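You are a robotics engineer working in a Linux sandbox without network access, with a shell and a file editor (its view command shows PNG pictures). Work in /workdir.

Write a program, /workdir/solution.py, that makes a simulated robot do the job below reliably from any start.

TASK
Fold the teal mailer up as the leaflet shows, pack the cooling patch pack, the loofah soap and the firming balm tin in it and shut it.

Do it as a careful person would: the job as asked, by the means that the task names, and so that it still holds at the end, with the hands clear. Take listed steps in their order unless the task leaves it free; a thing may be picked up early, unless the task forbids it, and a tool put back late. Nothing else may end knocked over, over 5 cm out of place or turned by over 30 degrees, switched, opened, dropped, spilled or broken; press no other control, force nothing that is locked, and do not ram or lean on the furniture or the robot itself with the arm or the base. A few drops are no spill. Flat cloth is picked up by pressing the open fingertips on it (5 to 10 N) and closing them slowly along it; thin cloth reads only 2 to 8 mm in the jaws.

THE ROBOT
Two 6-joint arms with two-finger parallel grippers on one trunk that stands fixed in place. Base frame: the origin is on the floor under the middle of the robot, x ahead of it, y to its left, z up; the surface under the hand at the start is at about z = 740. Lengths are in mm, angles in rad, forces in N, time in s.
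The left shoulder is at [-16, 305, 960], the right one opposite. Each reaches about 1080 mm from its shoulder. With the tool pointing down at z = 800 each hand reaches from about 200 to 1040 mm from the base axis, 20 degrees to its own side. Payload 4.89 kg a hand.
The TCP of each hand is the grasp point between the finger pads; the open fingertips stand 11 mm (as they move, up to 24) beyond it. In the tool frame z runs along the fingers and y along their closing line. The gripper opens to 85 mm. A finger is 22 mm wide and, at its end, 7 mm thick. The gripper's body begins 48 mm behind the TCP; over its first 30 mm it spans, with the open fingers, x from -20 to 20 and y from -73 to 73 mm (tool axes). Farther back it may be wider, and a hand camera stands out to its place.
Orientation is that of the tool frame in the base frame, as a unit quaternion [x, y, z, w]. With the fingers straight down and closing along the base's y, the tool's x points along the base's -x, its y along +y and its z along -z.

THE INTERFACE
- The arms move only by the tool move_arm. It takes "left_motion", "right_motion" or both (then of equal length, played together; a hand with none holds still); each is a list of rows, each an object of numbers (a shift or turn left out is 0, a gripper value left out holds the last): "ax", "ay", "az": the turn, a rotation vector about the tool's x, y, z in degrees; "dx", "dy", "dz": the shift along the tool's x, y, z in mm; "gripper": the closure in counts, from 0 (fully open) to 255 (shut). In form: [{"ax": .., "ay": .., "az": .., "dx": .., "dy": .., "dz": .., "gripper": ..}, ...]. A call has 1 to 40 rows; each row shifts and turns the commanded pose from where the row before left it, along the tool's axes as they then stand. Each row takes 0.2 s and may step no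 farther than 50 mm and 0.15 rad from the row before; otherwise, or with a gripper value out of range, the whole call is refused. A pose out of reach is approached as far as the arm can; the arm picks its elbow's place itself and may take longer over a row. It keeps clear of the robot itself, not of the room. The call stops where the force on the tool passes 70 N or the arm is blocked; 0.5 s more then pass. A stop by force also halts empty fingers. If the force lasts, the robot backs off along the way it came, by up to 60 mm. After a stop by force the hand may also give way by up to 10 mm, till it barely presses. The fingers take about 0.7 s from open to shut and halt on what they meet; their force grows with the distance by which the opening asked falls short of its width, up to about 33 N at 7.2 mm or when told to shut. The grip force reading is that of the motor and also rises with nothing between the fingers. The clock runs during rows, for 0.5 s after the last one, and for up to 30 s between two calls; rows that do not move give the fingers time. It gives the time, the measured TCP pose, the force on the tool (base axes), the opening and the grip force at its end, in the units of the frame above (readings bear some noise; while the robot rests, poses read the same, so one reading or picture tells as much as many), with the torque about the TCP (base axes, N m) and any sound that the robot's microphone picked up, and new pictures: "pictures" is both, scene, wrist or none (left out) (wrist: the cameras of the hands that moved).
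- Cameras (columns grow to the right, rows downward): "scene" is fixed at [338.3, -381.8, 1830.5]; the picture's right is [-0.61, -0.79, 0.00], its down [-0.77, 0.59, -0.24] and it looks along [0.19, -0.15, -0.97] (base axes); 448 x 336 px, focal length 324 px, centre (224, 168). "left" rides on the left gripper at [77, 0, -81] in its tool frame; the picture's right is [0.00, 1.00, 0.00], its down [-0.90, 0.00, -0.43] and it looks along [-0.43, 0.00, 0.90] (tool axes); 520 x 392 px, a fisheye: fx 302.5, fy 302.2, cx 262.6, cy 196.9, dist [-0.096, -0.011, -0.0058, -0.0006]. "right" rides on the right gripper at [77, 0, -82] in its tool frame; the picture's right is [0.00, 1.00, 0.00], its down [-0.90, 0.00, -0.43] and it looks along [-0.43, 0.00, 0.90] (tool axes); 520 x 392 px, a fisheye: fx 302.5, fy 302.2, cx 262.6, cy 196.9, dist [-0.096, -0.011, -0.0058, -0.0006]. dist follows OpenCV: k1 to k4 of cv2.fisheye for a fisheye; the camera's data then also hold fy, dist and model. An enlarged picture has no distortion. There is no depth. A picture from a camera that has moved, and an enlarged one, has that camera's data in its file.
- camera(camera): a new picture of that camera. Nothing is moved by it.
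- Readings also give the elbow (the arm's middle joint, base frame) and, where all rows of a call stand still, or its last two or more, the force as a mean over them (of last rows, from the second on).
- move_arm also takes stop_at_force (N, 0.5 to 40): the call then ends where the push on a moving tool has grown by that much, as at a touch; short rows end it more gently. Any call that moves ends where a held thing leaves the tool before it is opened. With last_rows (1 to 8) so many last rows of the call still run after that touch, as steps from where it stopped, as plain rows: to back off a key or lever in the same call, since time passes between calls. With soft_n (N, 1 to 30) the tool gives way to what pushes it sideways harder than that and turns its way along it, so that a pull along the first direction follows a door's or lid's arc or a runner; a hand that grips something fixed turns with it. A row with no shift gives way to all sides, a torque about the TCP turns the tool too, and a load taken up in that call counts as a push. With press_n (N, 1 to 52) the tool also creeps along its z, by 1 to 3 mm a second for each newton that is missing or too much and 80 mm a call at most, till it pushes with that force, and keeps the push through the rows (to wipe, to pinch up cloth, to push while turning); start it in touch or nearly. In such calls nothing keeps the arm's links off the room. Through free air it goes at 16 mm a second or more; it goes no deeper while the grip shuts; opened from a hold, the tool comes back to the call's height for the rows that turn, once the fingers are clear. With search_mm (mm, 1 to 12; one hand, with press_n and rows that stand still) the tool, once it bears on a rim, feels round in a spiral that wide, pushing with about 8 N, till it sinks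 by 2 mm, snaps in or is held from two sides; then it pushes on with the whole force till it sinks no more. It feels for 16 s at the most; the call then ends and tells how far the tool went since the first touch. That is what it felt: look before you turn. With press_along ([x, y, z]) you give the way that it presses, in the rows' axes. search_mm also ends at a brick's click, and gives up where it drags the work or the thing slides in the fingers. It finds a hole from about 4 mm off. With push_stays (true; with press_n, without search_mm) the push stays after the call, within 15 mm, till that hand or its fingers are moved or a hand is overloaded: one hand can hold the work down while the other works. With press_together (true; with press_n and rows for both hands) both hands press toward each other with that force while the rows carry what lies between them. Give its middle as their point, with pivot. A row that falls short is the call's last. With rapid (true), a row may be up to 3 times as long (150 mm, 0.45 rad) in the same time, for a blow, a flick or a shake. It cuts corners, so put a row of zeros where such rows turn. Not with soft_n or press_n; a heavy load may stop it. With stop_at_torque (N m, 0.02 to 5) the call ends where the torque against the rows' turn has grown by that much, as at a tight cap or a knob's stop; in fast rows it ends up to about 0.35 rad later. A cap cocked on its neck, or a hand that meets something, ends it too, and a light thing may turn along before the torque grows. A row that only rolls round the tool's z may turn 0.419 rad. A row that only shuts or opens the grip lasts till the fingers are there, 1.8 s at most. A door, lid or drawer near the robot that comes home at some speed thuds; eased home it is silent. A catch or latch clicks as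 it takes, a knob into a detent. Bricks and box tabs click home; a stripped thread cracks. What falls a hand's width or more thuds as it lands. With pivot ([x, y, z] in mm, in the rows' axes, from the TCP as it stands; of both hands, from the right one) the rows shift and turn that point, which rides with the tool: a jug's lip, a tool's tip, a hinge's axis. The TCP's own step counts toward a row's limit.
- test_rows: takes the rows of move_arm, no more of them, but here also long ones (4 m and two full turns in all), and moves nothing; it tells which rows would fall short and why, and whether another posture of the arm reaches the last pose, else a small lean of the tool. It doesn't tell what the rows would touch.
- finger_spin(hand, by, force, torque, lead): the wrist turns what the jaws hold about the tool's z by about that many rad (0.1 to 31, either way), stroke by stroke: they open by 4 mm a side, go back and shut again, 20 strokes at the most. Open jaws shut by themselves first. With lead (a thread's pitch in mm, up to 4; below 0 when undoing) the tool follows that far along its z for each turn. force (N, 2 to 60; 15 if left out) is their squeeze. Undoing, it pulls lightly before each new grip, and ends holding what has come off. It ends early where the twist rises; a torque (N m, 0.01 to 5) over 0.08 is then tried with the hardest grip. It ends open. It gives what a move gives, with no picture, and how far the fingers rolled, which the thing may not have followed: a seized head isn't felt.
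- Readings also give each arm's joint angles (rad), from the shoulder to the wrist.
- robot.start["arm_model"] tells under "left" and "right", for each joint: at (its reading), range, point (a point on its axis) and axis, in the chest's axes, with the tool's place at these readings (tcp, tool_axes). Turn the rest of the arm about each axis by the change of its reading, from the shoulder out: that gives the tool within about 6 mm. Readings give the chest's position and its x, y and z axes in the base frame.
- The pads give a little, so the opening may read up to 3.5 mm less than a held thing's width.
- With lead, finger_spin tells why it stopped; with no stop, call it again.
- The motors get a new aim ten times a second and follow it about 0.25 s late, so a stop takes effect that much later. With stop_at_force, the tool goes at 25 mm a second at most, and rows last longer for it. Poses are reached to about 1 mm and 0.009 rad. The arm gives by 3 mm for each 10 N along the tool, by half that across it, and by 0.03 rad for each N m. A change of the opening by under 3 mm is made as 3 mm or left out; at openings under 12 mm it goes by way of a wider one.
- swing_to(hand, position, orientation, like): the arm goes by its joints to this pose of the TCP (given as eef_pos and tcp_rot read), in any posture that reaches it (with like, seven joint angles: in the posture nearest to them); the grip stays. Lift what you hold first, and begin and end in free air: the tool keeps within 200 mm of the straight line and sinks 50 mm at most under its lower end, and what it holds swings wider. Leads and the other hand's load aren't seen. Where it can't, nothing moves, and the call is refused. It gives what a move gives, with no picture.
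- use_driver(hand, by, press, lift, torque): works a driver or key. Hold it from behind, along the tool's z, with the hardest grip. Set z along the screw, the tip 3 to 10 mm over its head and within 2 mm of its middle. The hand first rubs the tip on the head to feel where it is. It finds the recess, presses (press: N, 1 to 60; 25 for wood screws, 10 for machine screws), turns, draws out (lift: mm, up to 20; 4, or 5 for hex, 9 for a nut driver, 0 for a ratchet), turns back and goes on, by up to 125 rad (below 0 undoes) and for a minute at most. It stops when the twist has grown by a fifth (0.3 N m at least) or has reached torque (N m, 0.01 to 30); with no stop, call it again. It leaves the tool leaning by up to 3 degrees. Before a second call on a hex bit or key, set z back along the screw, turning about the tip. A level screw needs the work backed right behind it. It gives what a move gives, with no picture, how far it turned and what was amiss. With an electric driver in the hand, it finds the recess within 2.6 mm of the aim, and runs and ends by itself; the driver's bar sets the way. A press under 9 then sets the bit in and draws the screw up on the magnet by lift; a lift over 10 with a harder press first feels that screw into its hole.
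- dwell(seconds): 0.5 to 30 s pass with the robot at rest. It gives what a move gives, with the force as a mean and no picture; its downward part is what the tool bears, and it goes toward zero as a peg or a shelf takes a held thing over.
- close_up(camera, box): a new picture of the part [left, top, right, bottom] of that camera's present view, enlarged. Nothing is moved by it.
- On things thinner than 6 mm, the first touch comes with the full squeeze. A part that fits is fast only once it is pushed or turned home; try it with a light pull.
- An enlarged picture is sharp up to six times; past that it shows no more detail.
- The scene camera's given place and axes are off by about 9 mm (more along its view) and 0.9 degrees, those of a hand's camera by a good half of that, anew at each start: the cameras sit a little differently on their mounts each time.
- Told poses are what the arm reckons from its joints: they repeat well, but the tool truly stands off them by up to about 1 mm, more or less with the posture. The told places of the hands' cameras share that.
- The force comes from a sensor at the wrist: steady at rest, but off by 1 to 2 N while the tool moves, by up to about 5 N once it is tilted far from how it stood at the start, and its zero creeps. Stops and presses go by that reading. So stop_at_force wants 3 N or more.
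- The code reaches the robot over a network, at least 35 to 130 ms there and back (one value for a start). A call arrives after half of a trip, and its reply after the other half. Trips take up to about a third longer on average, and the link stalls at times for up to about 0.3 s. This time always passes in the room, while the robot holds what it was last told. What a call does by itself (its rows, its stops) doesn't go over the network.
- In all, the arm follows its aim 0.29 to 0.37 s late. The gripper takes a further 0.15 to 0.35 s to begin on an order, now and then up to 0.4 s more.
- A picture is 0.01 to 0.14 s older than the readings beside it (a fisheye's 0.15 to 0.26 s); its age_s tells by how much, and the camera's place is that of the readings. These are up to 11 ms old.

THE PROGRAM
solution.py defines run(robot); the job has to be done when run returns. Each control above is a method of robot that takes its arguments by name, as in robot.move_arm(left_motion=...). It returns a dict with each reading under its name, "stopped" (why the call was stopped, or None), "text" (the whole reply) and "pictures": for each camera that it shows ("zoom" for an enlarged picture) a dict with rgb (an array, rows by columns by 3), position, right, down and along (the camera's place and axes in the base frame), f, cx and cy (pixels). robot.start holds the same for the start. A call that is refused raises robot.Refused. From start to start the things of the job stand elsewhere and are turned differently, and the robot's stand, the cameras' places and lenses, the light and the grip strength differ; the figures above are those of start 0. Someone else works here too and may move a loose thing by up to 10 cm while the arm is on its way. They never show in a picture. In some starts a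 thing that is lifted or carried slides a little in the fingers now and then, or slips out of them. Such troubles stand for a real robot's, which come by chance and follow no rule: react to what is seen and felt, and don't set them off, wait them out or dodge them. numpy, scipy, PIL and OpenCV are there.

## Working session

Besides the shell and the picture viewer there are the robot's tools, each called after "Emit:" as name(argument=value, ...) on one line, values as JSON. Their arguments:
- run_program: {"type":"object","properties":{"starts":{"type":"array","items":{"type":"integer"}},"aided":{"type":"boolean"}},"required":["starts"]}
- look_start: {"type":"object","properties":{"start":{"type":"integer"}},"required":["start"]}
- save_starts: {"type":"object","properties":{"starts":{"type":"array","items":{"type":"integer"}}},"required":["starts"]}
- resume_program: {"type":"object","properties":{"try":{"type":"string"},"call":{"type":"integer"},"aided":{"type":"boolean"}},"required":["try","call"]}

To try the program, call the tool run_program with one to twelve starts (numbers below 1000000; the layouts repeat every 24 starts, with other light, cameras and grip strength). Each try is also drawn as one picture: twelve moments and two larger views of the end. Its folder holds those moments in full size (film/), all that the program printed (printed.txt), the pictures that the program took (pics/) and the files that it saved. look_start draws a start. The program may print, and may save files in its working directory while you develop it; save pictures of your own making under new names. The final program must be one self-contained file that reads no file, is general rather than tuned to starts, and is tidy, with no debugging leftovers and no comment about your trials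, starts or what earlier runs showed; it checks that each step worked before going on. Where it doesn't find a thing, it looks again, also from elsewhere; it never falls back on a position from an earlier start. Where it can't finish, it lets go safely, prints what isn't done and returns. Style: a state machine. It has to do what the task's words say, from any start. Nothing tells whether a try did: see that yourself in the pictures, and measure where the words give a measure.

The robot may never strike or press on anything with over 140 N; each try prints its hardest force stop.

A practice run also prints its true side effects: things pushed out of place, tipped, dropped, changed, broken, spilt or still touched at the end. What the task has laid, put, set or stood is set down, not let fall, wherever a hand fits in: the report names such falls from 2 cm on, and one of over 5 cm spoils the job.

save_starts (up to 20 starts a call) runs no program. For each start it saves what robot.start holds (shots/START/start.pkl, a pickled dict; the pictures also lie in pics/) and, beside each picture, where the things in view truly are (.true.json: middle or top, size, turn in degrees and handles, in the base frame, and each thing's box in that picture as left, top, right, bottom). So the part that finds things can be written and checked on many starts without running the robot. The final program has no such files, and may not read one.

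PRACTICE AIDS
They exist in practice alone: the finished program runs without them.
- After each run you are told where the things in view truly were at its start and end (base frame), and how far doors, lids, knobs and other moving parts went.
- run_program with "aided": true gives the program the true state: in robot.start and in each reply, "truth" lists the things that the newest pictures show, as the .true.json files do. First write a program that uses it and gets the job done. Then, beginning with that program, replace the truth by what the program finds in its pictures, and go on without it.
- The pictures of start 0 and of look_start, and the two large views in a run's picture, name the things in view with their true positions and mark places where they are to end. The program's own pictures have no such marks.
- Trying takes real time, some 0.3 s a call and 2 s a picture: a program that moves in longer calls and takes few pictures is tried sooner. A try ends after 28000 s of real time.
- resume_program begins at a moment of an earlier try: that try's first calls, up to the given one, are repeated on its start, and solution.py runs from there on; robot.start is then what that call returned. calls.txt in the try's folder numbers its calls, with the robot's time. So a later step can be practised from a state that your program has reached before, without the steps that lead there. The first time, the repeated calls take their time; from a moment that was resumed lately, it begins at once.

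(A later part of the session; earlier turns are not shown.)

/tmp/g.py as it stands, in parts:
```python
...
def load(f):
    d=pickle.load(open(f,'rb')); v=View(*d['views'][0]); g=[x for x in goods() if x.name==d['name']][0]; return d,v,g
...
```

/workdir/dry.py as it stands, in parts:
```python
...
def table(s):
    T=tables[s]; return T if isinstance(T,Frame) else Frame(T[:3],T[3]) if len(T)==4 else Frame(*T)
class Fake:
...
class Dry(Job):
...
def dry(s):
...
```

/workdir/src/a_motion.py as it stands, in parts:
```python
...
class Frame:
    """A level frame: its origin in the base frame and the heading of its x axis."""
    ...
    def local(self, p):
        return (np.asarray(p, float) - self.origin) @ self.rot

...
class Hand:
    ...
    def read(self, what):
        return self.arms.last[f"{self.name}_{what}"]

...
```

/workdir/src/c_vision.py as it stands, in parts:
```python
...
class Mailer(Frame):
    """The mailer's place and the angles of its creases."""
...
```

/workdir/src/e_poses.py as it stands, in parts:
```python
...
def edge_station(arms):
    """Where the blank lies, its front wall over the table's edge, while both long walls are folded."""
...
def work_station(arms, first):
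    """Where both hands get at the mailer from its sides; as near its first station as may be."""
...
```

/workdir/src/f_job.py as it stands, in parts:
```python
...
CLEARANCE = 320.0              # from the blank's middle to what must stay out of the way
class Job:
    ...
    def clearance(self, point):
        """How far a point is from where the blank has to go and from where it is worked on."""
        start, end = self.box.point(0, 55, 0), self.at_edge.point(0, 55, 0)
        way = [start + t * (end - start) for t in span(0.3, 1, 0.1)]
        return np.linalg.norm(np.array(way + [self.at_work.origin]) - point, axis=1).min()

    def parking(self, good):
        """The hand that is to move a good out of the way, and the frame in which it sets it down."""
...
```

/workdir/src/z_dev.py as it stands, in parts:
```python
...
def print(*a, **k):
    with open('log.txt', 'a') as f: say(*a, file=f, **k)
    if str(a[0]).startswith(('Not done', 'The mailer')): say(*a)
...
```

```bash
cd /workdir && cat src/e_poses.py; sed -n '/def lift_back/,/def drag/p' src/f_job.py
```

```text
# ---------------------------------------------------------------- poses of the hands
# A pose is (place of the shut fingertips, attitude), perhaps with the jaws' opening.
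LID_HINGE = np.array([0, HALF_DEPTH + 1, WALL + HINGE_Z])
OVERHANG_DEPTH = 72.0          # from the table's edge to the base's middle while the front wall sticks out


def drawn_back(pose, by):
    return pose[0] - by * pose[1][:, 2], pose[1]


def shifted(pose, frame, by):
    return pose[0] + frame.rot @ by, pose[1]


def reach_of_tips(width):
    """How far the fingertips stand behind their shut place at this opening."""
    return 57 * (1 - np.sqrt(1 - (max(width / 2 - 5, 0) / 57) ** 2))


def upright(angle):
    """The vertical, tipped toward the mailer's front by this angle."""
    return np.array([0, -sin(angle), cos(angle)])


def at_rest(hand):
    return np.array([410.0, hand.axis[1] - 130 * hand.side, 1000.0]), attitude(), OPEN


def sighting(target, azimuth, tilt, distance):
    """The hand's camera looks at a target from `tilt` off the vertical toward `azimuth`, past the open fingers."""
    away = np.array([cos(azimuth), sin(azimuth), 0])
    rot = attitude(away[:2] * (tilt - 17.5), azimuth + 180)
    return target + distance * (sin(tilt) * away + cos(tilt) * UP) + rot @ (-77, 0, 81 + TIP), rot, OPEN


def easy_sighting(hand, target, distance, swung=0.0):
    """The steepest sighting that the arm reaches with ease, or None."""
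    azimuth = np.angle(flat(hand.axis) - flat(target), deg=True) + swung
    poses = [sighting(target, azimuth, tilt, distance) for tilt in (18, 26, 34, 42, 50)]
    return next((pose for pose in poses if hand.ease(*pose) > 5), None)


def perch(box, hand, swung=0.0):
    """Where a hand waits between steps and looks at the mailer."""
    return sighting(box.point(0, 10, 50), box.yaw - 90 + (75 + swung) * hand.side, 42, 350)


def over_box(box):
    return sighting(box.point(0, 0, 20), box.yaw - 90, 21, 245)


def beside(box, side):
    return box.pose((230 * side, -30, 175), tool(25 * side, 0, 30 * side))


def pinning(box, x, y, z, rot):
    return box.pose(against((x, y, z), UP, rot), rot)


def on_base(box):
    return pinning(box, 25, -15, CARD, tool(20, -10))


def behind_front(box):
    return pinning(box, -15, 30, CARD, tool(28, 5, 90))


def on_side(box, side, x=135):
    return pinning(box, x * side, 0, CARD, tool(np.interp(x, (135, 165), (38, 22)) * side, 5, 90 * side))


def on_wall_top(box, side):
    return pinning(box, 99 * side, -5, WALL + CARD, tool(22 * side, 0, 90 * side))


def seating_top(box, side):
    return pinning(box, 89 * side, -5, WALL + CARD, tool(0, -16))


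def on_overhang(box):
    return box.pose((28, -HALF_DEPTH - WALL + 4.5, CARD), tool(0, 0, 90))


def behind_lid(box, angle):
    """The left finger bears the lid by its flap, at this angle round the back crease."""
    along, outward = np.array([0, cos(angle), sin(angle)]), np.array([0, sin(angle), -cos(angle)])
    lean, spin = (np.interp(angle, (45, 120), v) for v in ((56, 42), (90, 55)))
    return box.pose(np.array([-60, HALF_DEPTH, HINGE_Z]) + 200 * along + 14 * outward, tool(-lean, 0, spin))


def behind_wall(box, angle, radius=54.0):
    """The left finger on the outer face of the back wall."""
    rot = tool(-22, 25, 80)
    along, outward = np.array([0, cos(angle), sin(angle)]), np.array([0, sin(angle), -cos(angle)])
    return box.pose(against(np.array([10, HALF_DEPTH, HINGE_Z]) + radius * along + HINGE_Z * outward, outward, rot), rot)


def under_front(box, angle, lean=20.0):
    """The left finger carries the front wall round its crease; at first the wall's edge rides on the finger's side."""
    along, outward = np.array([0, -cos(angle), sin(angle)]), np.array([0, -sin(angle), -cos(angle)])
    edge = np.array([-32, -HALF_DEPTH, HINGE_Z]) + WALL * along + HINGE_Z * outward
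    corner = edge - 17 * (upright(lean) if angle < 90 - lean else along)
    return box.pose(corner - TIP_HALF[0] * upright(lean - 90) - 2 * outward, tool(0, -lean, 180))


def on_front_wall(box, side, angle, x=30.0, lean=25.0, lift=0.0):
    """A hand grips the front wall, which stands at this angle."""
    tip = np.array([x * side, -HALF_DEPTH, HINGE_Z + lift]) + 26 * upright(90 - angle)
    return box.pose(tip, turn((1, 0, 0), 90 - angle) @ tool(lean * side, 0, 90 * side))


def on_ear(box, side, end, angle, clear=0.0):
    """A finger on the outer face of an ear (end: -1 front, 1 back) folded by this angle."""
    rot, wall = tool(45 * side, 0, 90 * side), box.angles["back wall" if end > 0 else "front wall"]
    along, outward = np.array([side * cos(angle), -end * sin(angle), 0]), np.array([side * sin(angle), end * cos(angle), 0])
    touch = np.array([EAR_X * side, end * (HALF_DEPTH + 18 * cos(wall)), 18]) + 35 * along + (HINGE_Z + clear) * outward
    return box.pose(against(touch, outward, rot), rot)


def under_side(box, side, angle):
    """A finger bears a side's three panels, at this angle round their first crease."""
    lean, spin, y = (np.interp(angle, (15, 45, 100), v) for v in ((55, 55, 30), (-90, -90, 0), (-36, -25, -12)))
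    x, z = np.array([SIDE_X, HINGE_Z]) + 108 * np.array([cos(angle), sin(angle)]) + 12 * np.array([sin(angle), -cos(angle)])
    return box.pose((x * side, y, max(z, 13)), tool(lean * side, 0, spin * side))


def over_side(box, side, angle):
    """The finger bends the inner wall in by this angle over the upright outer wall."""
    x, z = SIDE_X - 50 * sin(angle) + 9 * cos(angle), WALL + HINGE_Z + 50 * cos(angle) + 4 * sin(angle)
    return box.pose((x * side, -12, z), tool((30 - angle / 4) * side))


def astride_side(box, side, x, z, width):
    """The jaws stand astride a side, the inner pad's end at (x, z)."""
    rot = tool(0, -25)
    return *box.pose(np.array([(x + width / 2) * side, -8 - z / 4, z]) + reach_of_tips(width) * rot[:, 2], rot), width


def pressing_top(box, side, z):
    """The other hand's fingertips, from across the box, on the top of a side."""
    return box.pose((91 * side, 22, z), tool(-33 * side, -5))


def at_flap(box, side, y, z):
    return box.pose((0, y, z), tool(30 * side))


def on_wing(box, side, angle, clear=0.0):
    """A finger on the outer face of a wing folded by this angle."""
    rot, lid = tool(45 * side), turn((1, 0, 0), box.angles["lid"])
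    along, outward = lid @ (side * cos(angle), -sin(angle), 0), lid @ (side * sin(angle), cos(angle), 0)
    touch = LID_HINGE + lid @ (WING_X * side, 0, 65) + 35 * along + (HINGE_Z + clear) * outward
    return box.pose(against(touch, outward, rot), rot)


def on_flap(box, lid, flap, out):
    """The left hand grips the flap, `out` from its crease."""
    return box.pose(LID_HINGE + LID * upright(lid) + out * upright(lid + flap), tool(0, -lid - flap, -90))


def astride_flap(box, lid, flap, lean, out, slack=0.0):
    """The left jaws stand astride the flap's crease: one pad on the lid, one on the flap, `out` from the crease."""
    crease, rot = LID_HINGE + LID * upright(lid), tool(0, -lean, -90)
    front = crease + out * upright(lid + flap) + HINGE_Z * upright(lid + flap - 90)
    across, normal = upright(lean - 90), upright(lid - 90)
    width = ((crease - front) @ normal + HINGE_Z + slack) / (across @ normal)
    return *box.pose(front + across * width / 2 + reach_of_tips(width) * rot[:, 2], rot), width


def tucking_flap(box, lid):
    """Astride the flap as the lid comes down to this angle: bent so that its edge passes behind the front wall."""
    return astride_flap(box, lid, np.interp(lid, (0, 50, 62, 70), (105, 116, 116, 109)), lid / 3,
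                        np.interp(lid, (55, 70), (35, 31)), np.interp(lid, (10, 45), (0, -3)))


def on_lid(box, lid, lean, width, deep=0.0):
    """The rear one of the open left fingers on the lid."""
    rot = tool(0, -lean, -90)
    touch = LID_HINGE + 80 * upright(lid) + (HINGE_Z - deep) * upright(lid - 90)
    return *box.pose(touch - upright(lean - 90) * width / 2 + reach_of_tips(width) * rot[:, 2], rot), width


def grasp_of(good, hand):
    """A frame at a good with y pointing away from the arm, and the least lean at which the arm reaches it."""
    away = np.angle(flat(good.place.origin) - flat(hand.axis), deg=True)
    frame = Frame(good.place.origin, away - 90 + (0 if good.is_round else wrap(good.place.yaw - away, 180)))
    eases = {lean: hand.ease(*frame.pose((0, 0, 75), tool(0, -lean))) for lean in range(good.leans[0], 56, 4)}
    lean = max(eases, key=lambda lean: min(eases[lean], 20) - lean / 100)
    return frame, lean, eases[lean]


def room(poses):
    """The least margin that these poses (hand, pose) leave."""
    return min(hand.ease(*pose) for hand, pose in poses)


def edge_station(arms):
    """Where the blank lies, its front wall over the table's edge, while both long walls are folded."""
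    table = arms.table

    def merit(box):
        left = [shifted(behind_lid(box, 10), box, (-100, 0, 10)), behind_lid(box, 60), behind_lid(box, 135),
                under_front(box, 0), behind_wall(box, 68), perch(box, arms.left), beside(box, -1)]
        right = [on_overhang(box), on_base(box), on_side(box, 1, 165), perch(box, arms.right)]
        poses = [(arms.left, pose) for pose in left] + [(arms.right, pose) for pose in right]
        x = table.local(box.origin)[0]
        return min(room(poses), 2 * (x - 120), 100) + x / 1000

    return max((Mailer(table.point(x, OVERHANG_DEPTH, 0), table.yaw) for x in range(130, 800, 10)), key=merit)


def work_station(arms, first):
    """Where both hands get at the mailer from its sides; as near its first station as may be."""
    table = arms.table

    def merit(box):
        pins = min(table.local(box.point(135 * side, 0, 0))[:2].min() for side in (-1, 1))
        corners = min(table.local(box.point(SIDE_X * side, -HALF_DEPTH, 0))[:2].min() for side in (-1, 1))
        poses = [(hand, pose) for hand in arms.both for pose in (
            shifted(under_side(box, hand.side, 8), box, (45 * hand.side, 0, 0)),
            pressing_top(box, -hand.side, 85), on_ear(box, hand.side, -1, 0), over_box(box),
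            drawn_back(on_ear(box, hand.side, 1, 0, 16), 90), drawn_back(on_wing(box, hand.side, 0, 18), 70))]
        poses.append((arms.left, at_flap(box, -1, 130, 265)))
        trunk = on_flap(box, -18, 90, 14)
        margin = min(room(poses), 2 * pins - 20, 2 * corners - 20, drawn_back(trunk, WRIST)[0][0] - 220, 65)
        return margin - np.linalg.norm(box.origin - first.origin) / 30 - abs(box.yaw - first.yaw) / 5

    x, walls = table.local(first.origin)[0], {"front wall": 80, "back wall": 80}
    return max((Mailer(table.point(x + along, depth, 0), table.yaw + turned, walls) for along in range(-40, 161, 20)
                for depth in range(100, 261, 20) for turned in range(-40, 1, 8)), key=merit)
    def lift_back(self):
        """Pressing the overhanging front wall tips the flap up; a finger goes under it and raises the back."""
        box, left, right = self.inspect(), self.left, self.right
        if box.angles["back wall"] > 25:
            return State.FRONT_WALL
        if self.slider().miss(flat(box.origin), heading(box.yaw)) > 17:
            return State.SLIDE
        self.expect({"back wall": 39})
        press, under = on_overhang(box), behind_lid(box, 10)
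        lever = -self.arms.table.local(press[0])[1] - TIP_HALF[1]
        outside = shifted(under, box, (-100, 0, 10))
        self.arms.move({left: [shifted(outside, box, 80 * UP), outside],
                        right: [shifted(press, box, 80 * UP), shifted(press, box, 8 * UP)]}, {left: SHUT, right: SHUT})
        right.move([shifted(press, box, -(0.42 * lever + 1.5) * UP)], step=4)
        left.move([under], step=25)
        right.move([shifted(press, box, 5 * UP)], step=4)
        right.pin(on_base(box), 30)
        left.move([behind_lid(box, a) for a in (*span(10, 100, 6), *span(100, 42, 8))], step=25)
        left.move([drawn_back(behind_lid(box, 42), 70), beside(box, -1)])
        right.unpin()
        return State.LIFT_BACK

    def front_wall(self):
        box, left, right = self.inspect(), self.left, self.right
        if box.angles["front wall"] > 68:
            return State.BACK_WALL
        if self.arms.table.local(box.origin)[1] > OVERHANG_DEPTH + 22:
            raise Setback("the front wall no longer sticks out over the table's edge")
        now = box.angles["front wall"]
        self.expect({"front wall": 82})
        outside = shifted(under_front(box, max(now - 10, 0)), box, (0, -13, 0))
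        left.move([shifted(outside, box, 100 * UP)], SHUT)
        right.pin(behind_front(box), 45)
        left.move([outside], step=25)
        left.move([under_front(box, a) for a in span(max(now - 10, 0) - 6, 144, 6)], step=8)
        self.arms.wait(7)
        left.move([under_front(box, a) for a in span(144, 66, 8)] + [(box.point(-32, -120, 100), None)], step=12)
        right.unpin()
        return State.FRONT_WALL

    def back_wall(self):
        """The finger raises it by the flap, slides down to it and bends it so far that it springs back to upright."""
        box, left, right = self.inspect(), self.left, self.right
        now = box.angles["back wall"]
        if now > 76:
            return State.DRAG
        self.expect({"back wall": 82, "lid": box.angles["lid"]})
        left.move([beside(box, -1), box.pose((-220, 120, 200), tool(-35))], SHUT)
        right.pin(on_side(box, 1, 165), 35)
        left.move([drawn_back(behind_lid(box, now - 15), 70)])
        left.move([behind_lid(box, a) for a in span(now - 22, 105, 7)], step=25)
        left.move([behind_wall(box, 105, 200), behind_wall(box, 105)], step=15)
        left.move([behind_wall(box, a) for a in span(105, 130, 8)] + [behind_wall(box, 149, 40.5)], step=7)
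        self.arms.wait(8)
        outside = shifted(behind_wall(box, 68), box, (0, 55, 0))
        left.move([behind_wall(box, a) for a in span(140, 76, 12)] + [outside], step=20)
        left.move([shifted(outside, box, (-200, 0, 110)), beside(box, -1)])
        right.unpin()
        return State.BACK_WALL

    def drag(self):
```

```bash
cd /workdir && ls runs/064_start128/pics | grep png | tr '\n' ' '; ls runs/064_start128/film; cat mont.py; cat build.py; cat src/z_dev.py; cat sum.py
```

```text
000_left.png 000_right.png 000_scene.png 001_scene.png 002_left.png 003_right.png 007_right.png 009_right.png 012_right.png 014_right.png 018_right.png 032_left.png 047_right.png 058_right.png 066_right.png 074_right.png 085_right.png 089_left.png 091_left.png 093_left.png 096_left.png 097_right.png 112_left.png 113_right.png 126_left.png 127_right.png 144_left.png 145_right.png 155_left.png 156_right.png 173_left.png 174_right.png 191_left.png 192_right.png 223_left.png 224_right.png 254_left.png 255_right.png 269_right.png 272_right.png 284_right.png 287_left.png 288_right.png 289_scene.png 291_left.png 292_right.png 295_right.png 298_right.png 310_right.png 317_right.png 324_right.png 329_left.png 340_left.png 342_left.png 343_right.png 353_left.png 354_right.png 357_right.png 359_left.png 360_right.png 372_left.png 373_right.png 384_left.png 385_right.png 400_left.png 401_right.png 417_left.png 418_right.png 00_0s.png
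01_33s.png
02_59s.png
03_106s.png
04_157s.png
05_203s.png
06_291s.png
07_364s.png
08_507s.png
09_675s.png
10_751s.png
11_850s.png
import sys,glob
from PIL import Image
def mont(fs,cols=3,out='/tmp/m.png',scale=1.0):
    ims=[Image.open(f).convert('RGB') for f in fs]
    ims=[i.resize((int(i.width*scale),int(i.height*scale))) for i in ims]
    w=max(i.width for i in ims); h=max(i.height for i in ims)
    W=Image.new('RGB',(w*min(cols,len(ims)),h*((len(ims)+cols-1)//cols)))
    for k,i in enumerate(ims): W.paste(i,((k%cols)*w,(k//cols)*h))
    W.save(out)
if __name__=='__main__':
    mont(sys.argv[3:],int(sys.argv[1]),scale=float(sys.argv[2]))
#!/usr/bin/env python3
"""build.py [final] [resume RUN N] [stop STATE] [extra FILE]"""
import sys,glob,json
a=sys.argv[1:]
s=''.join(open(f).read() for f in sorted(glob.glob('/workdir/src/[a-y]_*.py')))
if 'final' not in a:
    s+=open('/workdir/src/z_dev.py').read()
    if 'resume' in a:
        run,n=a[a.index('resume')+1:][:2]
        m=[json.loads(l) for f in glob.glob(f'/workdir/runs/{run}*/**/memory.txt',recursive=True) for l in open(f)]
        m=[x for x in m if x['n']==int(n)][0]; s+=f'RESUME = {m!r}\n'; print(m['state'])
    if 'stop' in a: s+=f"STOP_AT = {a[a.index('stop')+1]!r}\n"
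    if 'extra' in a: s+=open(a[a.index('extra')+1]).read()
open('/workdir/solution.py','w').write(s); compile(s,'solution.py','exec'); print(len(s.split('\n')),'lines')


# ---------------------------------------------------------------- dev logging (not in the final file)
import pickle, json, traceback, time
np.set_printoptions(precision=1, suppress=True, linewidth=200)
TRUE = {'flap': 'tuck flap', 'left wing': 'left lid wing', 'right wing': 'right lid wing'}
RESUME = None
say = print
def print(*a, **k):
    with open('log.txt', 'a') as f: say(*a, file=f, **k)
    if str(a[0]).startswith(('Not done', 'The mailer')): say(*a)
STOP_AT = None
class Counting:
    def __init__(s, robot): s._r = robot; s.n = 0; s.T = {}; s.start = robot.start; s.Refused = robot.Refused; s.take(robot.start)
    def take(s, r):
        for t in r.get('truth') or []: s.T[t['name'].replace('teal mailer ', '')] = t
    def __getattr__(s, k):
        f = getattr(s._r, k)
        def g(**kw):
            s.n += 1; r = f(**kw); s.take(r)
            if r.get('stopped') and 'as much as was asked' not in r['stopped']: print(f'   #{s.n} STOP', r['stopped'][:110])
            for l in r.get('text', '').split('\n'):
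                if any(w in l.lower() for w in ('heard', 'out of reach')): print(f'   #{s.n} TXT', l[:160])
            for h in ('left', 'right'):
                F = np.array(r.get(h + '_wrist_force', [0, 0, 0]))
                if np.linalg.norm(F[:2]) > 16 or np.linalg.norm(F) > 50: print(f'   #{s.n} FORCE', h, F)
            return r
        return g
def peek(tag, *hands):
    J = JOB
    for h in hands: J.robot.T.clear() if h is hands[0] else None; J.robot.camera(camera=h.name)
    T = J.robot.T; m = T.get('teal mailer')
    print(f'  #{J.robot.n}', tag, ' '.join(f"{h.name[0]}:{J.box.local(h.measured()[0])} w{h.read('grip_width'):.1f} g{h.read('grip_force'):.0f} F{h.force() @ J.box.rot}" for h in hands),
          m and f"box {J.box.local(m['centre'])} {wrap(m['yaw'] - J.box.yaw):.0f}", ' '.join(f"{short(k)}{T[TRUE.get(k, k)]['now']:.0f}" for k in PEEK if TRUE.get(k, k) in T), 'clicks', J.arms.clicks)
PEEK = ['left outer wall', 'left wall top', 'left inner wall']
def short(k): return ''.join(w[0] for w in k.split()).upper() + ('i' if k.endswith('wing') else '')
class DevJob(Job):
    def save(s, kind, **what):
        pickle.dump(dict(truth=dict(s.robot.T), **what), open(f'{kind}_{s.robot.n:03d}.pkl', 'wb'))
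    def report(s, tag):
        b, T = s.box, s.robot.T; m = T.get('teal mailer')
        line = f"  #{s.robot.n} {tag} at {b.origin[:2]} {b.yaw:.1f} n={b.agreeing} {b.agreement:.2f}"
        if m: line += f" err {(b.origin[:2]-m['centre'][:2])@b.rot[:2,:2]} {wrap(b.yaw-m['yaw']):.1f}"
        for k in [k for k in CREASES if k not in s.fast]:
            e, t = b.angles.get(k, 0), T.get(TRUE.get(k, k), {}).get('now')
            if abs(e) > 3 or abs(t or 0) > 3: line += f" {short(k)}{e:.0f}" + ('' if t is None else f"/{t:.0f}")
        print(line)
    def accept(s, box, least):
        old, s.box = s.box, box; s.report('see'); s.box = old
        ok = Job.accept(s, box, least)
        if not ok: print('  REJECTED')
        return ok
    def recognise(s, views, least):
        s.save('rec', views=[(v.name, v.picture, v.mount) for v in views], box=(s.box.origin, s.box.yaw, s.box.angles), unsure=s.unsure)
        return Job.recognise(s, views, least)
    def calibrate(s, hand):
        v = Job.calibrate(s, hand); print('  mount', hand.name, np.round(s.mounts[hand.name], 2).tolist(), len(v))
        s.save('cal', views=[(w.name, w.picture, w.mount) for w in v]); return v
    def lock(s, *a):
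        w = a[2]; old = w.set_grip; ws = []
        def sg(width, rows=5):
            r = old(width, rows)
            if width == SHUT: ws.append(f"{w.read('grip_width'):.0f}" + '*' * s.arms.clicks)
            return r
        w.set_grip = sg
        try: r = Job.lock(s, *a)
        finally: del w.set_grip
        print('  lock', r, *ws); return r
    def memory(s, state):
        fr = lambda f: f and [round(float(v), 2) for v in (*f.origin, f.yaw)]
        return dict(state=state, n=s.robot.n, mounts={k: np.round(v, 3).tolist() for k, v in s.mounts.items()}, table=fr(s.arms.table), edge=fr(s.at_edge),
                    work=fr(s.at_work), box=fr(s.box), angles=s.box and {k: round(float(v), 1) for k, v in s.box.angles.items()}, unsure=s.unsure, locked=sorted(s.locked), fast=s.fast,
                    goods={g.colour: (fr(g.place), g.parked, bool(g.inside), g.pushes) for g in s.goods}, widths=[h.width for h in s.arms.both])
    def recall(s, m):
        s.robot.n = m['n']; s.mounts = {k: np.array(v) for k, v in m['mounts'].items()}
        s.arms.table = Frame(m['table'][:3], m['table'][3]); s.at_edge = Mailer(m['edge'][:3], m['edge'][3]); s.at_work = Mailer(m['work'][:3], m['work'][3])
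        s.box = Mailer(m['box'][:3], m['box'][3], m['angles']); s.unsure = m['unsure']; s.locked = set(m['locked'])
        s.fast = m.get('fast', {})
        if isinstance(m['goods'], list): m['goods'] = dict(zip(('blue', 'purple', 'yellow'), m['goods']))
        for g in s.goods: p, *rest = m['goods'][g.colour]; g.place = Frame(p[:3], p[3]); g.parked, g.inside, g.pushes = rest
        for h, w in zip(s.arms.both, m['widths']): h.width = w
        return State[m['state']]
def wrapped(name):
    def state(s):
        if STOP_AT == name: raise SystemExit
        print(f"#{s.robot.n} t={s.arms.last['clock']:.0f} {name}")
        open('memory.txt', 'a').write(json.dumps(s.memory(name)) + '\n')
        return getattr(Job, name.lower())(s)
    return state
for st in list(State)[:-1]: setattr(DevJob, st.name.lower(), wrapped(st.name))
_fit = Good.fitted
def good_fitted(g, view, near, floor=TABLE_Z, reach=55):
    f = _fit(g, view, near, floor, reach); t = JOB.robot.T.get(g.name)
    if not f and floor > TABLE_Z and not (t and JOB.within(np.array(t['centre']))): return f
    JOB.save('good' + g.colour, views=[(view.name, view.picture, view.mount)], near=near, floor=floor, name=g.name)
    print(f"  #{JOB.robot.n} {g.colour}", f and (JOB.box.local(f.origin)[:2] if floor > TABLE_Z else f.origin[:2]), f and round(wrap(f.yaw - JOB.box.yaw * (floor > TABLE_Z))),
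          *(['err', f.origin[:2] - t['centre'][:2], 0 if g.is_round else round(wrap(f.yaw - t['yaw'])), 'z', t['centre'][2]] if f and t else []))
    return f
Good.fitted = good_fitted
def run(robot):
    global JOB
    JOB = DevJob(Counting(robot))
    try: JOB.run(JOB.recall(RESUME) if RESUME else State.SURVEY)
    except SystemExit: pass
    print('cpu', round(time.process_time()))
#!/usr/bin/env python3
"""sum.py RUN [-v]: one line of states per start, then the setbacks"""
import sys,glob,re,itertools,collections
for d in sorted(glob.glob(f'/workdir/runs/{sys.argv[1]}_start*')):
    try: L=open(d+'/log.txt').read().split('\n')
    except OSError: print(d,'no log'); continue
    st=[(m[3],int(m[1]),int(m[2])) for l in L if (m:=re.match(r'#(\d+) t=(\d+) (\w+)',l))]
    print(d.split('/')[-1],' '.join(f"{k[:5].lower()}{len(g)}@{g[0][1]}" for k,g in ((k,list(g)) for k,g in itertools.groupby(st,key=lambda x:x[0]))),'t',st[-1][2])
    last='';seen=collections.Counter()
    for l in L:
        if m:=re.search(r'#(\d+)',l): last=m[1]
        if l.startswith(('Setback','Not done')) or '  lock ' in l or 'REJECTED' in l or 'FORCE' in l and '-v' in sys.argv:
            key=re.sub(r'[\d.]+','',l); seen[key]+=1
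            if seen[key]<3 or 'lock' in l: print('    ',last,l.replace('Setback while trying to ','')[:130])
```

```bash
cd /workdir/runs/064_start128/pics && python3 ../../../mont.py 3 0.8 269_right.png 272_right.png 284_right.png 287_left.png 288_right.png 289_scene.png 295_right.png 310_right.png 340_left.png; cat 272_right.json
```

```text
{"position": [866.5, -158.9, 869.1], "right": [-0.3067, 0.9518, 0.0021], "down": [0.479, 0.1524, 0.8645], "along": [0.8226, 0.2661, -0.5026], "f": 302.5, "cx": 262.6, "cy": 196.9, "fy": 302.2, "dist": [-0.096, -0.011, -0.0058, -0.0006], "model": "fisheye", "age_s": 0.194}
```

View /tmp/m.png

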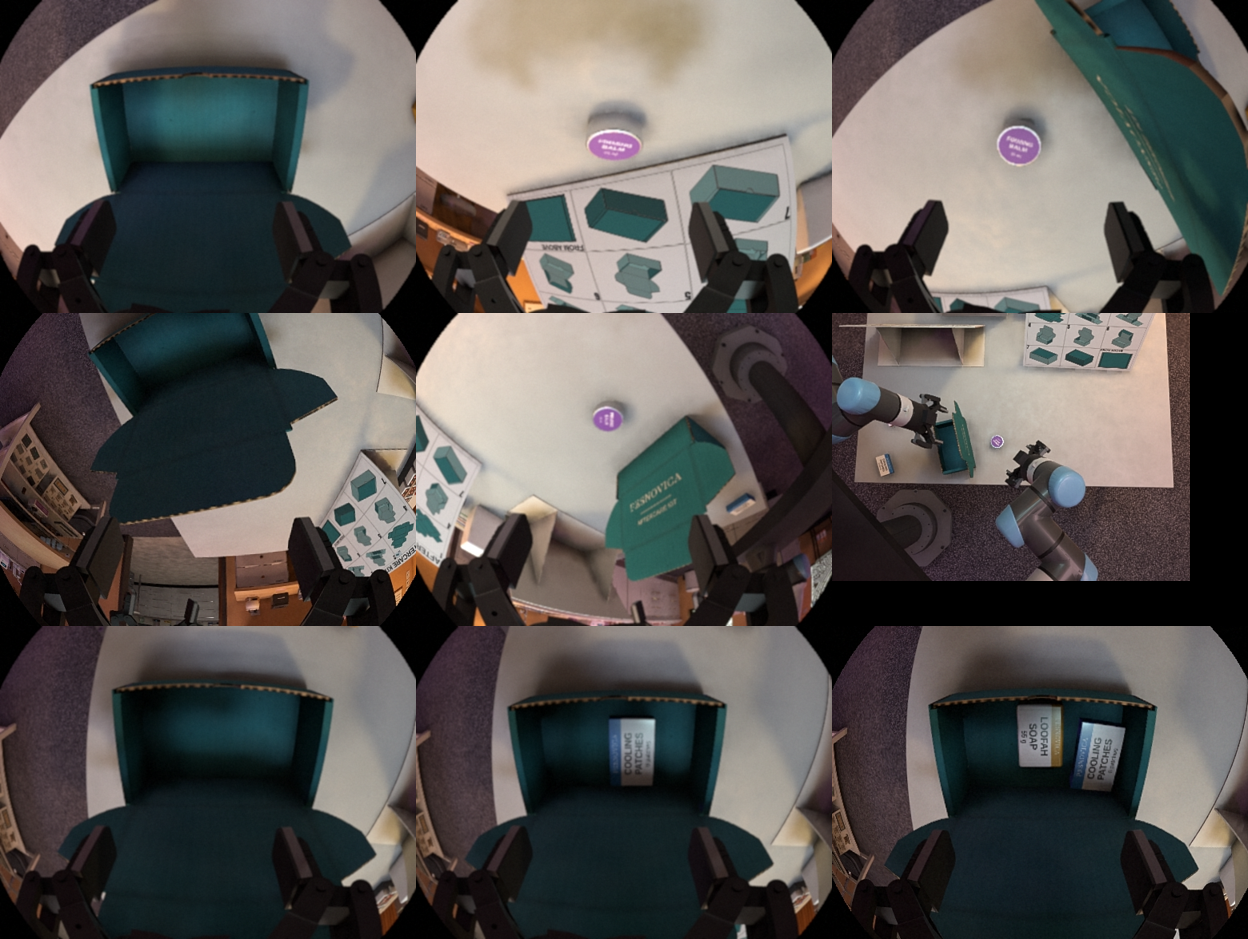

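```bash
cd /workdir && cat clr.py; cat dry.py | head -60; cat dry3.py; cat dry2.py
```

```text
"""clearance of the gripper's body (not the last 25 mm of the fingers) from the mailer's panels, for every call of a dry run"""
import sys,os; args=sys.argv[1:]; sys.argv=sys.argv[:1]
src=open('/workdir/dry.py').read().split("if __name__")[0]; exec(src)
def cloud(width):
    P=[]
    for h in np.arange(-24,250,6.):
        if h<100:
            y=np.interp(h,(-24,-16.1,-16,20,65,80,100),(7.5,7.5,12.5,32,63,50,38))+width/2*np.interp(h,(0,65),(1,0.24))
            x=np.interp(h,(-24,40,60,100),(11,14,20,25))
            P+=[(a*x,b,h) for a in (-1,0,1) for b in np.linspace(-y,y,9) if abs(b)>=width/2-1 or h>45]
        else:
            r=38 if h<150 else 48
            P+=[(r*cos(t),r*sin(t),h) for t in range(0,360,20)]
    P+=[(x,y,h) for x in np.linspace(40,100,7) for y in (-22,0,22) for h in (87,105,122) if x>60 or h>100]
    P+=[(x,y,h) for x in (-32,-44,-56) for y in (-17,0,17) for h in (87,105,124)]
    P=np.array(P); return np.column_stack([P[:,0],P[:,1],-P[:,2]-TIP]),P[:,2]
def poly_dist(q,O):
    a,b=O,np.roll(O,-1,0); d=b-a
    t=np.clip(((q[:,None]-a)*d).sum(-1)/(d*d).sum(-1),0,1); dist=np.linalg.norm(q[:,None]-a-t[...,None]*d,axis=-1).min(1)
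    ins=((((a[:,1]>q[:,1:2])!=(b[:,1]>q[:,1:2]))&(q[:,0:1]<d[:,0]*(q[:,1:2]-a[:,1])/(d[:,1]+1e-12)+a[:,0])).sum(1)%2)==1
    return np.where(ins,0,dist)
def clear(box,tip,R,width,skip=()):
    P,h=cloud(width); W=tip+P@R.T; best=(1e9,)
    for n,(rot,sh) in box.panels().items():
        if any(k in n for k in skip): continue
        L=(W-sh)@rot; d=np.hypot(poly_dist(L[:,:2],OUTLINES[n]),np.maximum(np.abs(L[:,2]-1.5)-1.5,0)); k=d.argmin()
        if d[k]<best[0]: best=(d[k],n,h[k],P[k,0])
    return best
def trace(J,f,call,variants,skip=()):
    """runs call(); prints for each move the clearance row by row (least over the variants of the angles)"""
    box=J.box; rows=[]; old=f.move_arm
    def mv(**k):
        import inspect
        fr=[x for x in inspect.stack(0) if x.function not in ('mv','move','shift','set_grip','touch','pin','unpin','look')][0]
        n=len(f.log); r=old(**k)
        for name in ('left','right'):
            mine=[e for e in f.log[n:] if e[2]==name]; ws=[OPEN*(1-w['gripper']/255) for w in k.get(name+'_motion') or []]
            if not mine: continue
            c=[min(clear(box.bent(v),e[5],e[6],w,skip) for v in variants) for e,w in zip(mine,ws)]
            w=min(c)
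            if w[0]<25: print(f"  {fr.function}:{fr.lineno} {name} min {w[0]:.0f} {w[1]} h{w[2]:.0f} x{w[3]:.0f} |",' '.join(f"{min(x[0],99):.0f}" for x in c))
        return r
    f.move_arm=mv; call(); f.move_arm=old
def fresh(s):
    f=Fake(s); J=f.job=Dry(f); J.arms.table=table(s)
    J.at_edge=edge_station(J.arms); J.at_work=work_station(J.arms,J.at_edge); J.box=J.at_edge.bent({c:0.0 for c in CREASES})
    J.arms.move({h:[at_rest(h)] for h in J.arms.both}); f.log.clear()
    J.slider=lambda: type('S',(),dict(miss=lambda *a:0))()
    return J,f
if __name__=='__main__':
    J,f=fresh(int(args[0])); want=args[1:]
    def go(name,call,variants,skip=()):
        if want and name not in want: return call()
        print(name,variants); trace(J,f,call,variants,skip)
    BW=lambda *a:[{'back wall':x} for x in a]
    go('lift',J.lift_back,BW(33,39,45),('base','front','outer','inner','top'))
    go('front',J.front_wall,[{'front wall':80}],('base',))
    go('back',J.back_wall,BW(*map(int,os.environ.get('BW','82').split())),('base','outer','inner','top'))
    go('drag',J.drag,BW(78,86)); go('ears',J.ears,BW(78,86),('base','outer','inner','top')); go('ears',J.ears,BW(78,86),('base','outer','inner','top'))
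    go('sides',J.sides,BW(78,88),('base','outer','inner','top','front')); J.locked={'right'}; go('sides',J.sides,BW(82,90),('base','outer','inner','top','front')); J.locked={'right','left'}; J.sides()
    for h in J.arms.both: J.make_way(h); go('over',lambda:(h.move([over_box(J.box)]),h.move([beside(J.box,h.side)])),[{}])
    go('wings',J.wings,[{}]); go('wings',J.wings,[{}]); go('flap',J.flap,[{}]); go('lid',J.lid,[{}]); go('end',J.inspect,[{}])
"""dry run of the folding states on a kinematic fake: margins of every commanded row"""
import sys,pickle,glob,json,numpy as np,collections
exec(''.join(open(f).read() for f in sorted(glob.glob('/workdir/src/[a-f]_*.py'))))
np.set_printoptions(precision=0,suppress=True,linewidth=200)
tables=pickle.load(open('/workdir/tables.pkl','rb'))
def table(s):
    T=tables[s]; return T if isinstance(T,Frame) else Frame(T[:3],T[3]) if len(T)==4 else Frame(*T)
class Fake:
    class Refused(Exception): pass
    def __init__(f,s):
        f.start=pickle.load(open(f'/workdir/shots/{s}/start.pkl','rb')); f.r=dict(f.start); f.r['text']=''; f.log=[]; f.tag=''; f.t=0
    def move_arm(f,**k):
        import inspect
        fr=[x for x in inspect.stack(0) if x.function not in ('move_arm','move','shift','set_grip','touch','pin','unpin','look')][0]
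        for h in f.job.arms.both:
            rows=k.get(h.name+'_motion') or []
            p=np.array(f.r[h.name+'_eef_pos']); R=Rotation.from_quat(f.r[h.name+'_tcp_rot']).as_matrix()
            for i,w in enumerate(rows):
                d=np.array([w['dx'],w['dy'],w['dz']]); a=np.array([w['ax'],w['ay'],w['az']])
                if np.linalg.norm(d)>50 or np.linalg.norm(a)>8.59: print('   TOO FAR',fr.function,fr.lineno,i,np.linalg.norm(d),np.linalg.norm(a))
                p=p+R@d; R=R@Rotation.from_rotvec(a,degrees=True).as_matrix()
                tip=p+TIP*R[:,2]; f.log.append((fr.function,fr.lineno,h.name,h.margins(tip,R),h.posture(tip,R),tip,R))
                f.r[h.name+'_grip_width']=max(OPEN*(1-w['gripper']/255),9)
            f.r[h.name+'_eef_pos']=p; f.r[h.name+'_tcp_rot']=Rotation.from_matrix(R).as_quat()
        f.t+=0.2*max(len(k.get(h+'_motion') or []) for h in ('left','right'))+0.6
        return f.r
    def dwell(f,seconds): f.t+=seconds; return f.r
class Dry(Job):
    def view(s,name): return None
    def recognise(s,views,least): s.unsure=[]; return True
def dry(s):
    f=Fake(s); J=f.job=Dry(f); J.arms.table=table(s)
    J.at_edge=edge_station(J.arms); J.at_work=work_station(J.arms,J.at_edge); J.box=J.at_edge.bent({c:0.0 for c in CREASES})
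    J.arms.move({h:[at_rest(h)] for h in J.arms.both}); f.log.clear()
    J.slider=lambda: type('S',(),dict(miss=lambda *a:0))()
    J.lift_back(); J.front_wall(); J.back_wall(); J.drag(); J.ears(); J.ears(); J.sides(); J.locked={'right'}; J.sides(); J.locked={'right','left'}; J.sides()
    for h in J.arms.both: J.make_way(h); h.move([over_box(J.box)]); h.move([beside(J.box,h.side)])
    J.wings(); J.wings(); J.flap(); J.lid(); J.inspect()
    return J,f
NAMES=['stretch','shoulder','roll','table','stands']
if __name__=='__main__':
    for s in map(int,sys.argv[1:]) if sys.argv[1:] else range(24):
        J,f=dry(s); T=J.arms.table
        line=f"{s} edge {T.local(J.at_edge.origin)[0]:.0f} work {T.local(J.at_work.origin)[:2]} {J.at_work.yaw-T.yaw:.0f} t{f.t:.0f} |"
        for k,n in enumerate(NAMES):
            w=min(f.log,key=lambda e:e[3][k])
            if w[3][k]<15: line+=f" {n} {w[3][k]:.0f} {w[2][0]}:{w[0]}"
        print(line)
import sys; A=sys.argv; sys.argv=['x']; __name__='m'
exec(open('/workdir/dry.py').read())
def at(run,n):
    m=[x for x in map(json.loads,open(f'/workdir/runs/{run}/memory.txt')) if x['n']>=n][0]
    f=Fake(int(run.split('start')[1])%24); J=f.job=Dry(f); J.arms.table=Frame(m['table'][:3],m['table'][3])
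    J.at_edge=Mailer(m['edge'][:3],m['edge'][3]); J.at_work=Mailer(m['work'][:3],m['work'][3]); J.box=Mailer(m['box'][:3],m['box'][3],m['angles']); J.locked=set(m['locked'])
    J.inspect(); f.log.clear(); return J,f
import sys; args=sys.argv[1:]; sys.argv=['x']; __name__='m'
exec(open('/workdir/dry.py').read())
from multiprocessing import Pool
def things(s):
    d={}
    for c in ('scene','left','right'):
        for t in json.load(open(f'/workdir/shots/{s}/pics/000_{c}.true.json'))['things']: d[t['name']]=t
    return d
class D2(Dry):
    def see_blank(s,*a,**k): pass
    def calibrate(s,h): pass
    def spot(s,g,v): return True
    def set_down(s,hand,good,pose,*a): hand.move([pose]); s.load=None; hand.shift(75*UP); return True
    def fetch(s,hand,good):
        frame, lean, _ = grasp_of(good, hand); height = 4 + TIP_HALF[0] * sin(lean); grasp = frame.pose((0, 0, height), tool(0, -lean))
        hand.move([drawn_back(grasp,90),grasp]); hand.shift(32*UP); return lean,height
    def look_inside(s,h): pass
def one(s):
    f=Fake(s); J=f.job=D2(f); T=J.arms.table=table(s); d=things(s)
    J.at_edge=edge_station(J.arms); J.at_work=work_station(J.arms,J.at_edge); m=d['teal mailer']; J.box=Mailer(m['centre'],m['yaw'])
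    missing=0
    for g in J.goods:
        t=d.get(g.name); missing+=t is None
        g.place=Frame((*t['centre'][:2],740),t['yaw']) if t else Frame(T.point(950,200,0),0)
    J.arms.move({h:[at_rest(h)] for h in J.arms.both}); f.log.clear()
    while J.clear() is State.CLEAR: pass
    n=0
    while n<15 and J.slide() is State.SLIDE: n+=1
    J.box=J.at_work.bent({c:90 for c in CREASES if 'wall' in c})
    for g in J.goods:
        J.arms.move({h:[perch(J.box,h)] for h in J.arms.both})
        for k in range(3):
            J.put_in(g,J.left)
            if J.within(g.place.origin): break
    line=f"{s} edge {T.local(J.at_edge.origin)[0]:.0f} work {T.local(J.at_work.origin)[:2]} {J.at_work.yaw-T.yaw:.0f} pushes {n} parked {sum(g.parked for g in J.goods)} missing {missing} t{f.t:.0f} |"
    for k,nm in enumerate(NAMES):
        w=min(f.log,key=lambda e:e[3][k])
        if w[3][k]<10: line+=f" {nm} {w[3][k]:.0f} {w[2][0]}:{w[0]}:{w[1]}"
    return line
for s in list(map(int,args)) or range(24): print(one(s),flush=True)
```

```bash
cd /workdir
cat > pk.py <<'E'
import sys; args=sys.argv[1:]; sys.argv=['x']; __name__='m'
exec(open('/workdir/dry.py').read())
def things(s):
    d={}
    for c in ('scene','left','right'):
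        for t in json.load(open(f'/workdir/shots/{s}/pics/000_{c}.true.json'))['things']: d[t['name']]=t
    return d
for s in range(24):
    f=Fake(s); J=f.job=Dry(f); T=J.arms.table=table(s); d=things(s)
    J.at_edge=edge_station(J.arms); J.at_work=W=work_station(J.arms,J.at_edge); m=d['teal mailer']; J.box=Mailer(m['centre'],m['yaw'])
    line=f"{s:2d} T{T.yaw:.0f} work {T.local(W.origin)[:2]} {W.yaw-T.yaw:.0f} axes {W.local(J.left.axis)[:2]} {W.local(J.right.axis)[:2]} |"
    for g in J.goods:
        t=d.get(g.name)
        if not t: line+=' ?'; continue
        g.place=Frame((*t['centre'][:2],740),t['yaw'])
        line+=f" {g.colour[0]}{W.local(g.place.origin)[:2]}"
        if J.clearance(g.place.origin)<CLEARANCE:
            h,spot=J.parking(g); g.place=Frame(spot.origin,spot.yaw+90); line+=f">{h.name[0]}{W.local(spot.origin)[:2]}"
    print(line)
E
python3 pk.py; cat src/d_slide.py
```

```text
# ---------------------------------------------------------------- sliding the blank
FRICTION_MIDDLE, FRICTION_RADIUS = 55j, 140.0
# Hollow corners of the outline: where a fingertip sits, the way it comes in, the ways it can push (degrees).
NOOKS = [(153.3 - 65.8j, 135, (95, 115, 135, 155, 175)), (153.3 + 65.8j, 225, (185, 205, 225, 245, 265)),
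         (124 + 124j, 190, (160, 180, 200, 220, 240)), (90 + 234j, 215, (185, 200, 220, 240))]
NOOKS += [(-seat.conjugate(), 180 - entry, tuple(180 - way for way in ways)) for seat, entry, ways in NOOKS]
STROKE = np.concatenate([np.arange(0.0, 40, 5), np.arange(40.0, 361, 10)])


def heading(degrees):
    return np.exp(1j * np.radians(degrees))


def flat(p):
    return complex(p[0], p[1])


def solid(c, height):
    return np.array([c.real, c.imag, TABLE_Z + height])


def gap_to_blank(places, gaps=cv2.distanceTransform(1 - flat_blank(4.0, 321), cv2.DIST_L2, 5) * 4.0):
    """Distance from places in the mailer's frame to the flat blank."""
    column, row = (np.clip(np.round(v / 4.0 + 160), 0, 320).astype(int) for v in (places.real, places.imag))
    return gaps[row, column]


class Slider:
    """Plans fingertip pushes on the flat blank. Places in the table's plane are complex numbers."""

    def __init__(self, arms, obstacles, goal):
        self.arms, self.table, self.goal, self.obstacles = arms, arms.table, goal, [flat(p) for p in obstacles]
        self.strokes = [(seat, entry, way) for seat, entry, ways in NOOKS for way in ways]
        self.seats = np.array([[seat] for seat, _, _ in self.strokes])
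        ways = heading(np.array([[way] for _, _, way in self.strokes]))
        spin = ((self.seats - FRICTION_MIDDLE).conjugate() * ways).imag / FRICTION_RADIUS ** 2 + 1e-9
        pivot = FRICTION_MIDDLE + 1j * ways / spin
        self.turns = np.exp(1j * np.sign(spin) * STROKE / np.abs(self.seats - pivot))
        self.shifts = pivot * (1 - self.turns)
        self.hull = cv2.convexHull(np.vstack(list(OUTLINES.values())).astype(np.float32))[:, 0] @ np.array([1, 1j])

    def in_table(self, c):
        return (c - flat(self.table.origin)) * heading(-self.table.yaw)

    def trouble(self, place, facing):
        """How far the blank in these poses is into the back of the table, toward an edge or into a thing."""
        deepest = self.in_table(place[..., None] + facing[..., None] * self.hull).imag.max(-1)
        middle = self.in_table(place + facing * FRICTION_MIDDLE)
        out = [deepest - FREE_DEPTH + 10, 90 - middle.imag, 110 - middle.real]
        return np.array(out + [65 - gap_to_blank((p - place) / facing) for p in self.obstacles]).clip(0)

    def in_reach(self, hand, finger):
        """Whether the hand gets there with its forearm clear of the stands and its wrist clear of both shoulders."""
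        away = finger - flat(hand.axis)
        reach = np.abs(away).clip(OFFSET + 1)
        ahead = np.sqrt(reach ** 2 - OFFSET ** 2)
        forearm = flat(hand.axis) + away * (ahead - LINK) / (ahead + 1j * hand.side * OFFSET)
        return ((reach > 345) & (reach < 930) & (self.in_table(forearm).imag < FREE_DEPTH - 20)
                & (np.abs(finger - flat(self.arms.on(-hand.side).axis)) > 420))

    def successors(self, place, facing):
        places, facings = place + facing * self.shifts, facing * self.turns
        trouble = self.trouble(places, facings)
        fine = (trouble <= trouble[:, :, :1] + 2).all(0)
        finger = places + facings * self.seats
        on_table = self.in_table(finger)
        fine &= (on_table.imag > 25) & (on_table.imag < FREE_DEPTH - 45) & (on_table.real > 35)
        for p in self.obstacles:
            fine &= np.abs(finger - p) > 90
        by_hand = np.logical_and.accumulate([fine & self.in_reach(hand, finger) for hand in self.arms.both], axis=2)
        by_hand[:, :, 0] = False
        return places, facings, by_hand.any(0)

    def miss(self, place, facing):
        """How far off the goal a pose is; the place along the table's edge matters least."""
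        off = (place - flat(self.goal.origin)) * heading(-self.goal.yaw)
        turned = np.angle(facing / heading(self.goal.yaw), deg=True)
        return np.sqrt((np.abs(off.real) - 12).clip(0) ** 2 * 0.25 + off.imag ** 2 + (2.5 * turned) ** 2)

    def plan(self, now, near):
        """The first push of the shortest series that brings the blank near the goal: (stroke, steps) or None."""
        beam = [(flat(now.origin), heading(now.yaw), None)]
        best = (self.miss(*beam[0][:2]) - 1, None)
        for depth in range(7):
            found = []
            for place, facing, first in beam:
                places, facings, fine = self.successors(place, facing)
                miss = self.miss(places, facings)
                found += [(miss[k, n], places[k, n], facings[k, n], first or (k, n)) for k, n in np.argwhere(fine)]
            found.sort(key=lambda node: node[0])
            if found and found[0][0] + 3 * depth < best[0]:
                best = (found[0][0] + 3 * depth, found[0][3])
            if not found or found[0][0] < near:
                break
            cells, grain = {}, np.clip(found[0][0] / 3, 6, 35)
            for _, place, facing, first in found:
                cell = round(place.real / grain), round(place.imag / grain), round(np.angle(facing) * 175 / grain)
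                cells.setdefault(cell, (place, facing, first))
                if len(cells) == 80:
                    break
            beam = list(cells.values())
        return best[1]

    def finger_path(self, now, stroke, steps):
        """Where the fingertip comes down, its way from the nook on, and the blank's heading along that way."""
        seat, entry, _ = self.strokes[stroke]
        place, facing = flat(now.origin), heading(now.yaw)
        way = place + facing * (self.shifts[stroke, :steps + 1] + self.turns[stroke, :steps + 1] * seat)
        yaws = now.yaw + np.degrees(np.unwrap(np.angle(self.turns[stroke, :steps + 1])))
        return place + facing * (seat - 22 * heading(entry)), way, yawsTraceback (most recent call last):
  File "/workdir/pk.py", line 18, in <module>
    h,spot=J.parking(g); g.place=Frame(spot.origin,spot.yaw+90); line+=f">{h.name[0]}{W.local(spot.origin)[:2]}"
           ~~~~~~~~~^^^
  File "<string>", line 1246, in parking
  File "<string>", line 1240, in merit
  File "<string>", line 1240, in <genexpr>
AttributeError: 'NoneType' object has no attribute 'origin'
```

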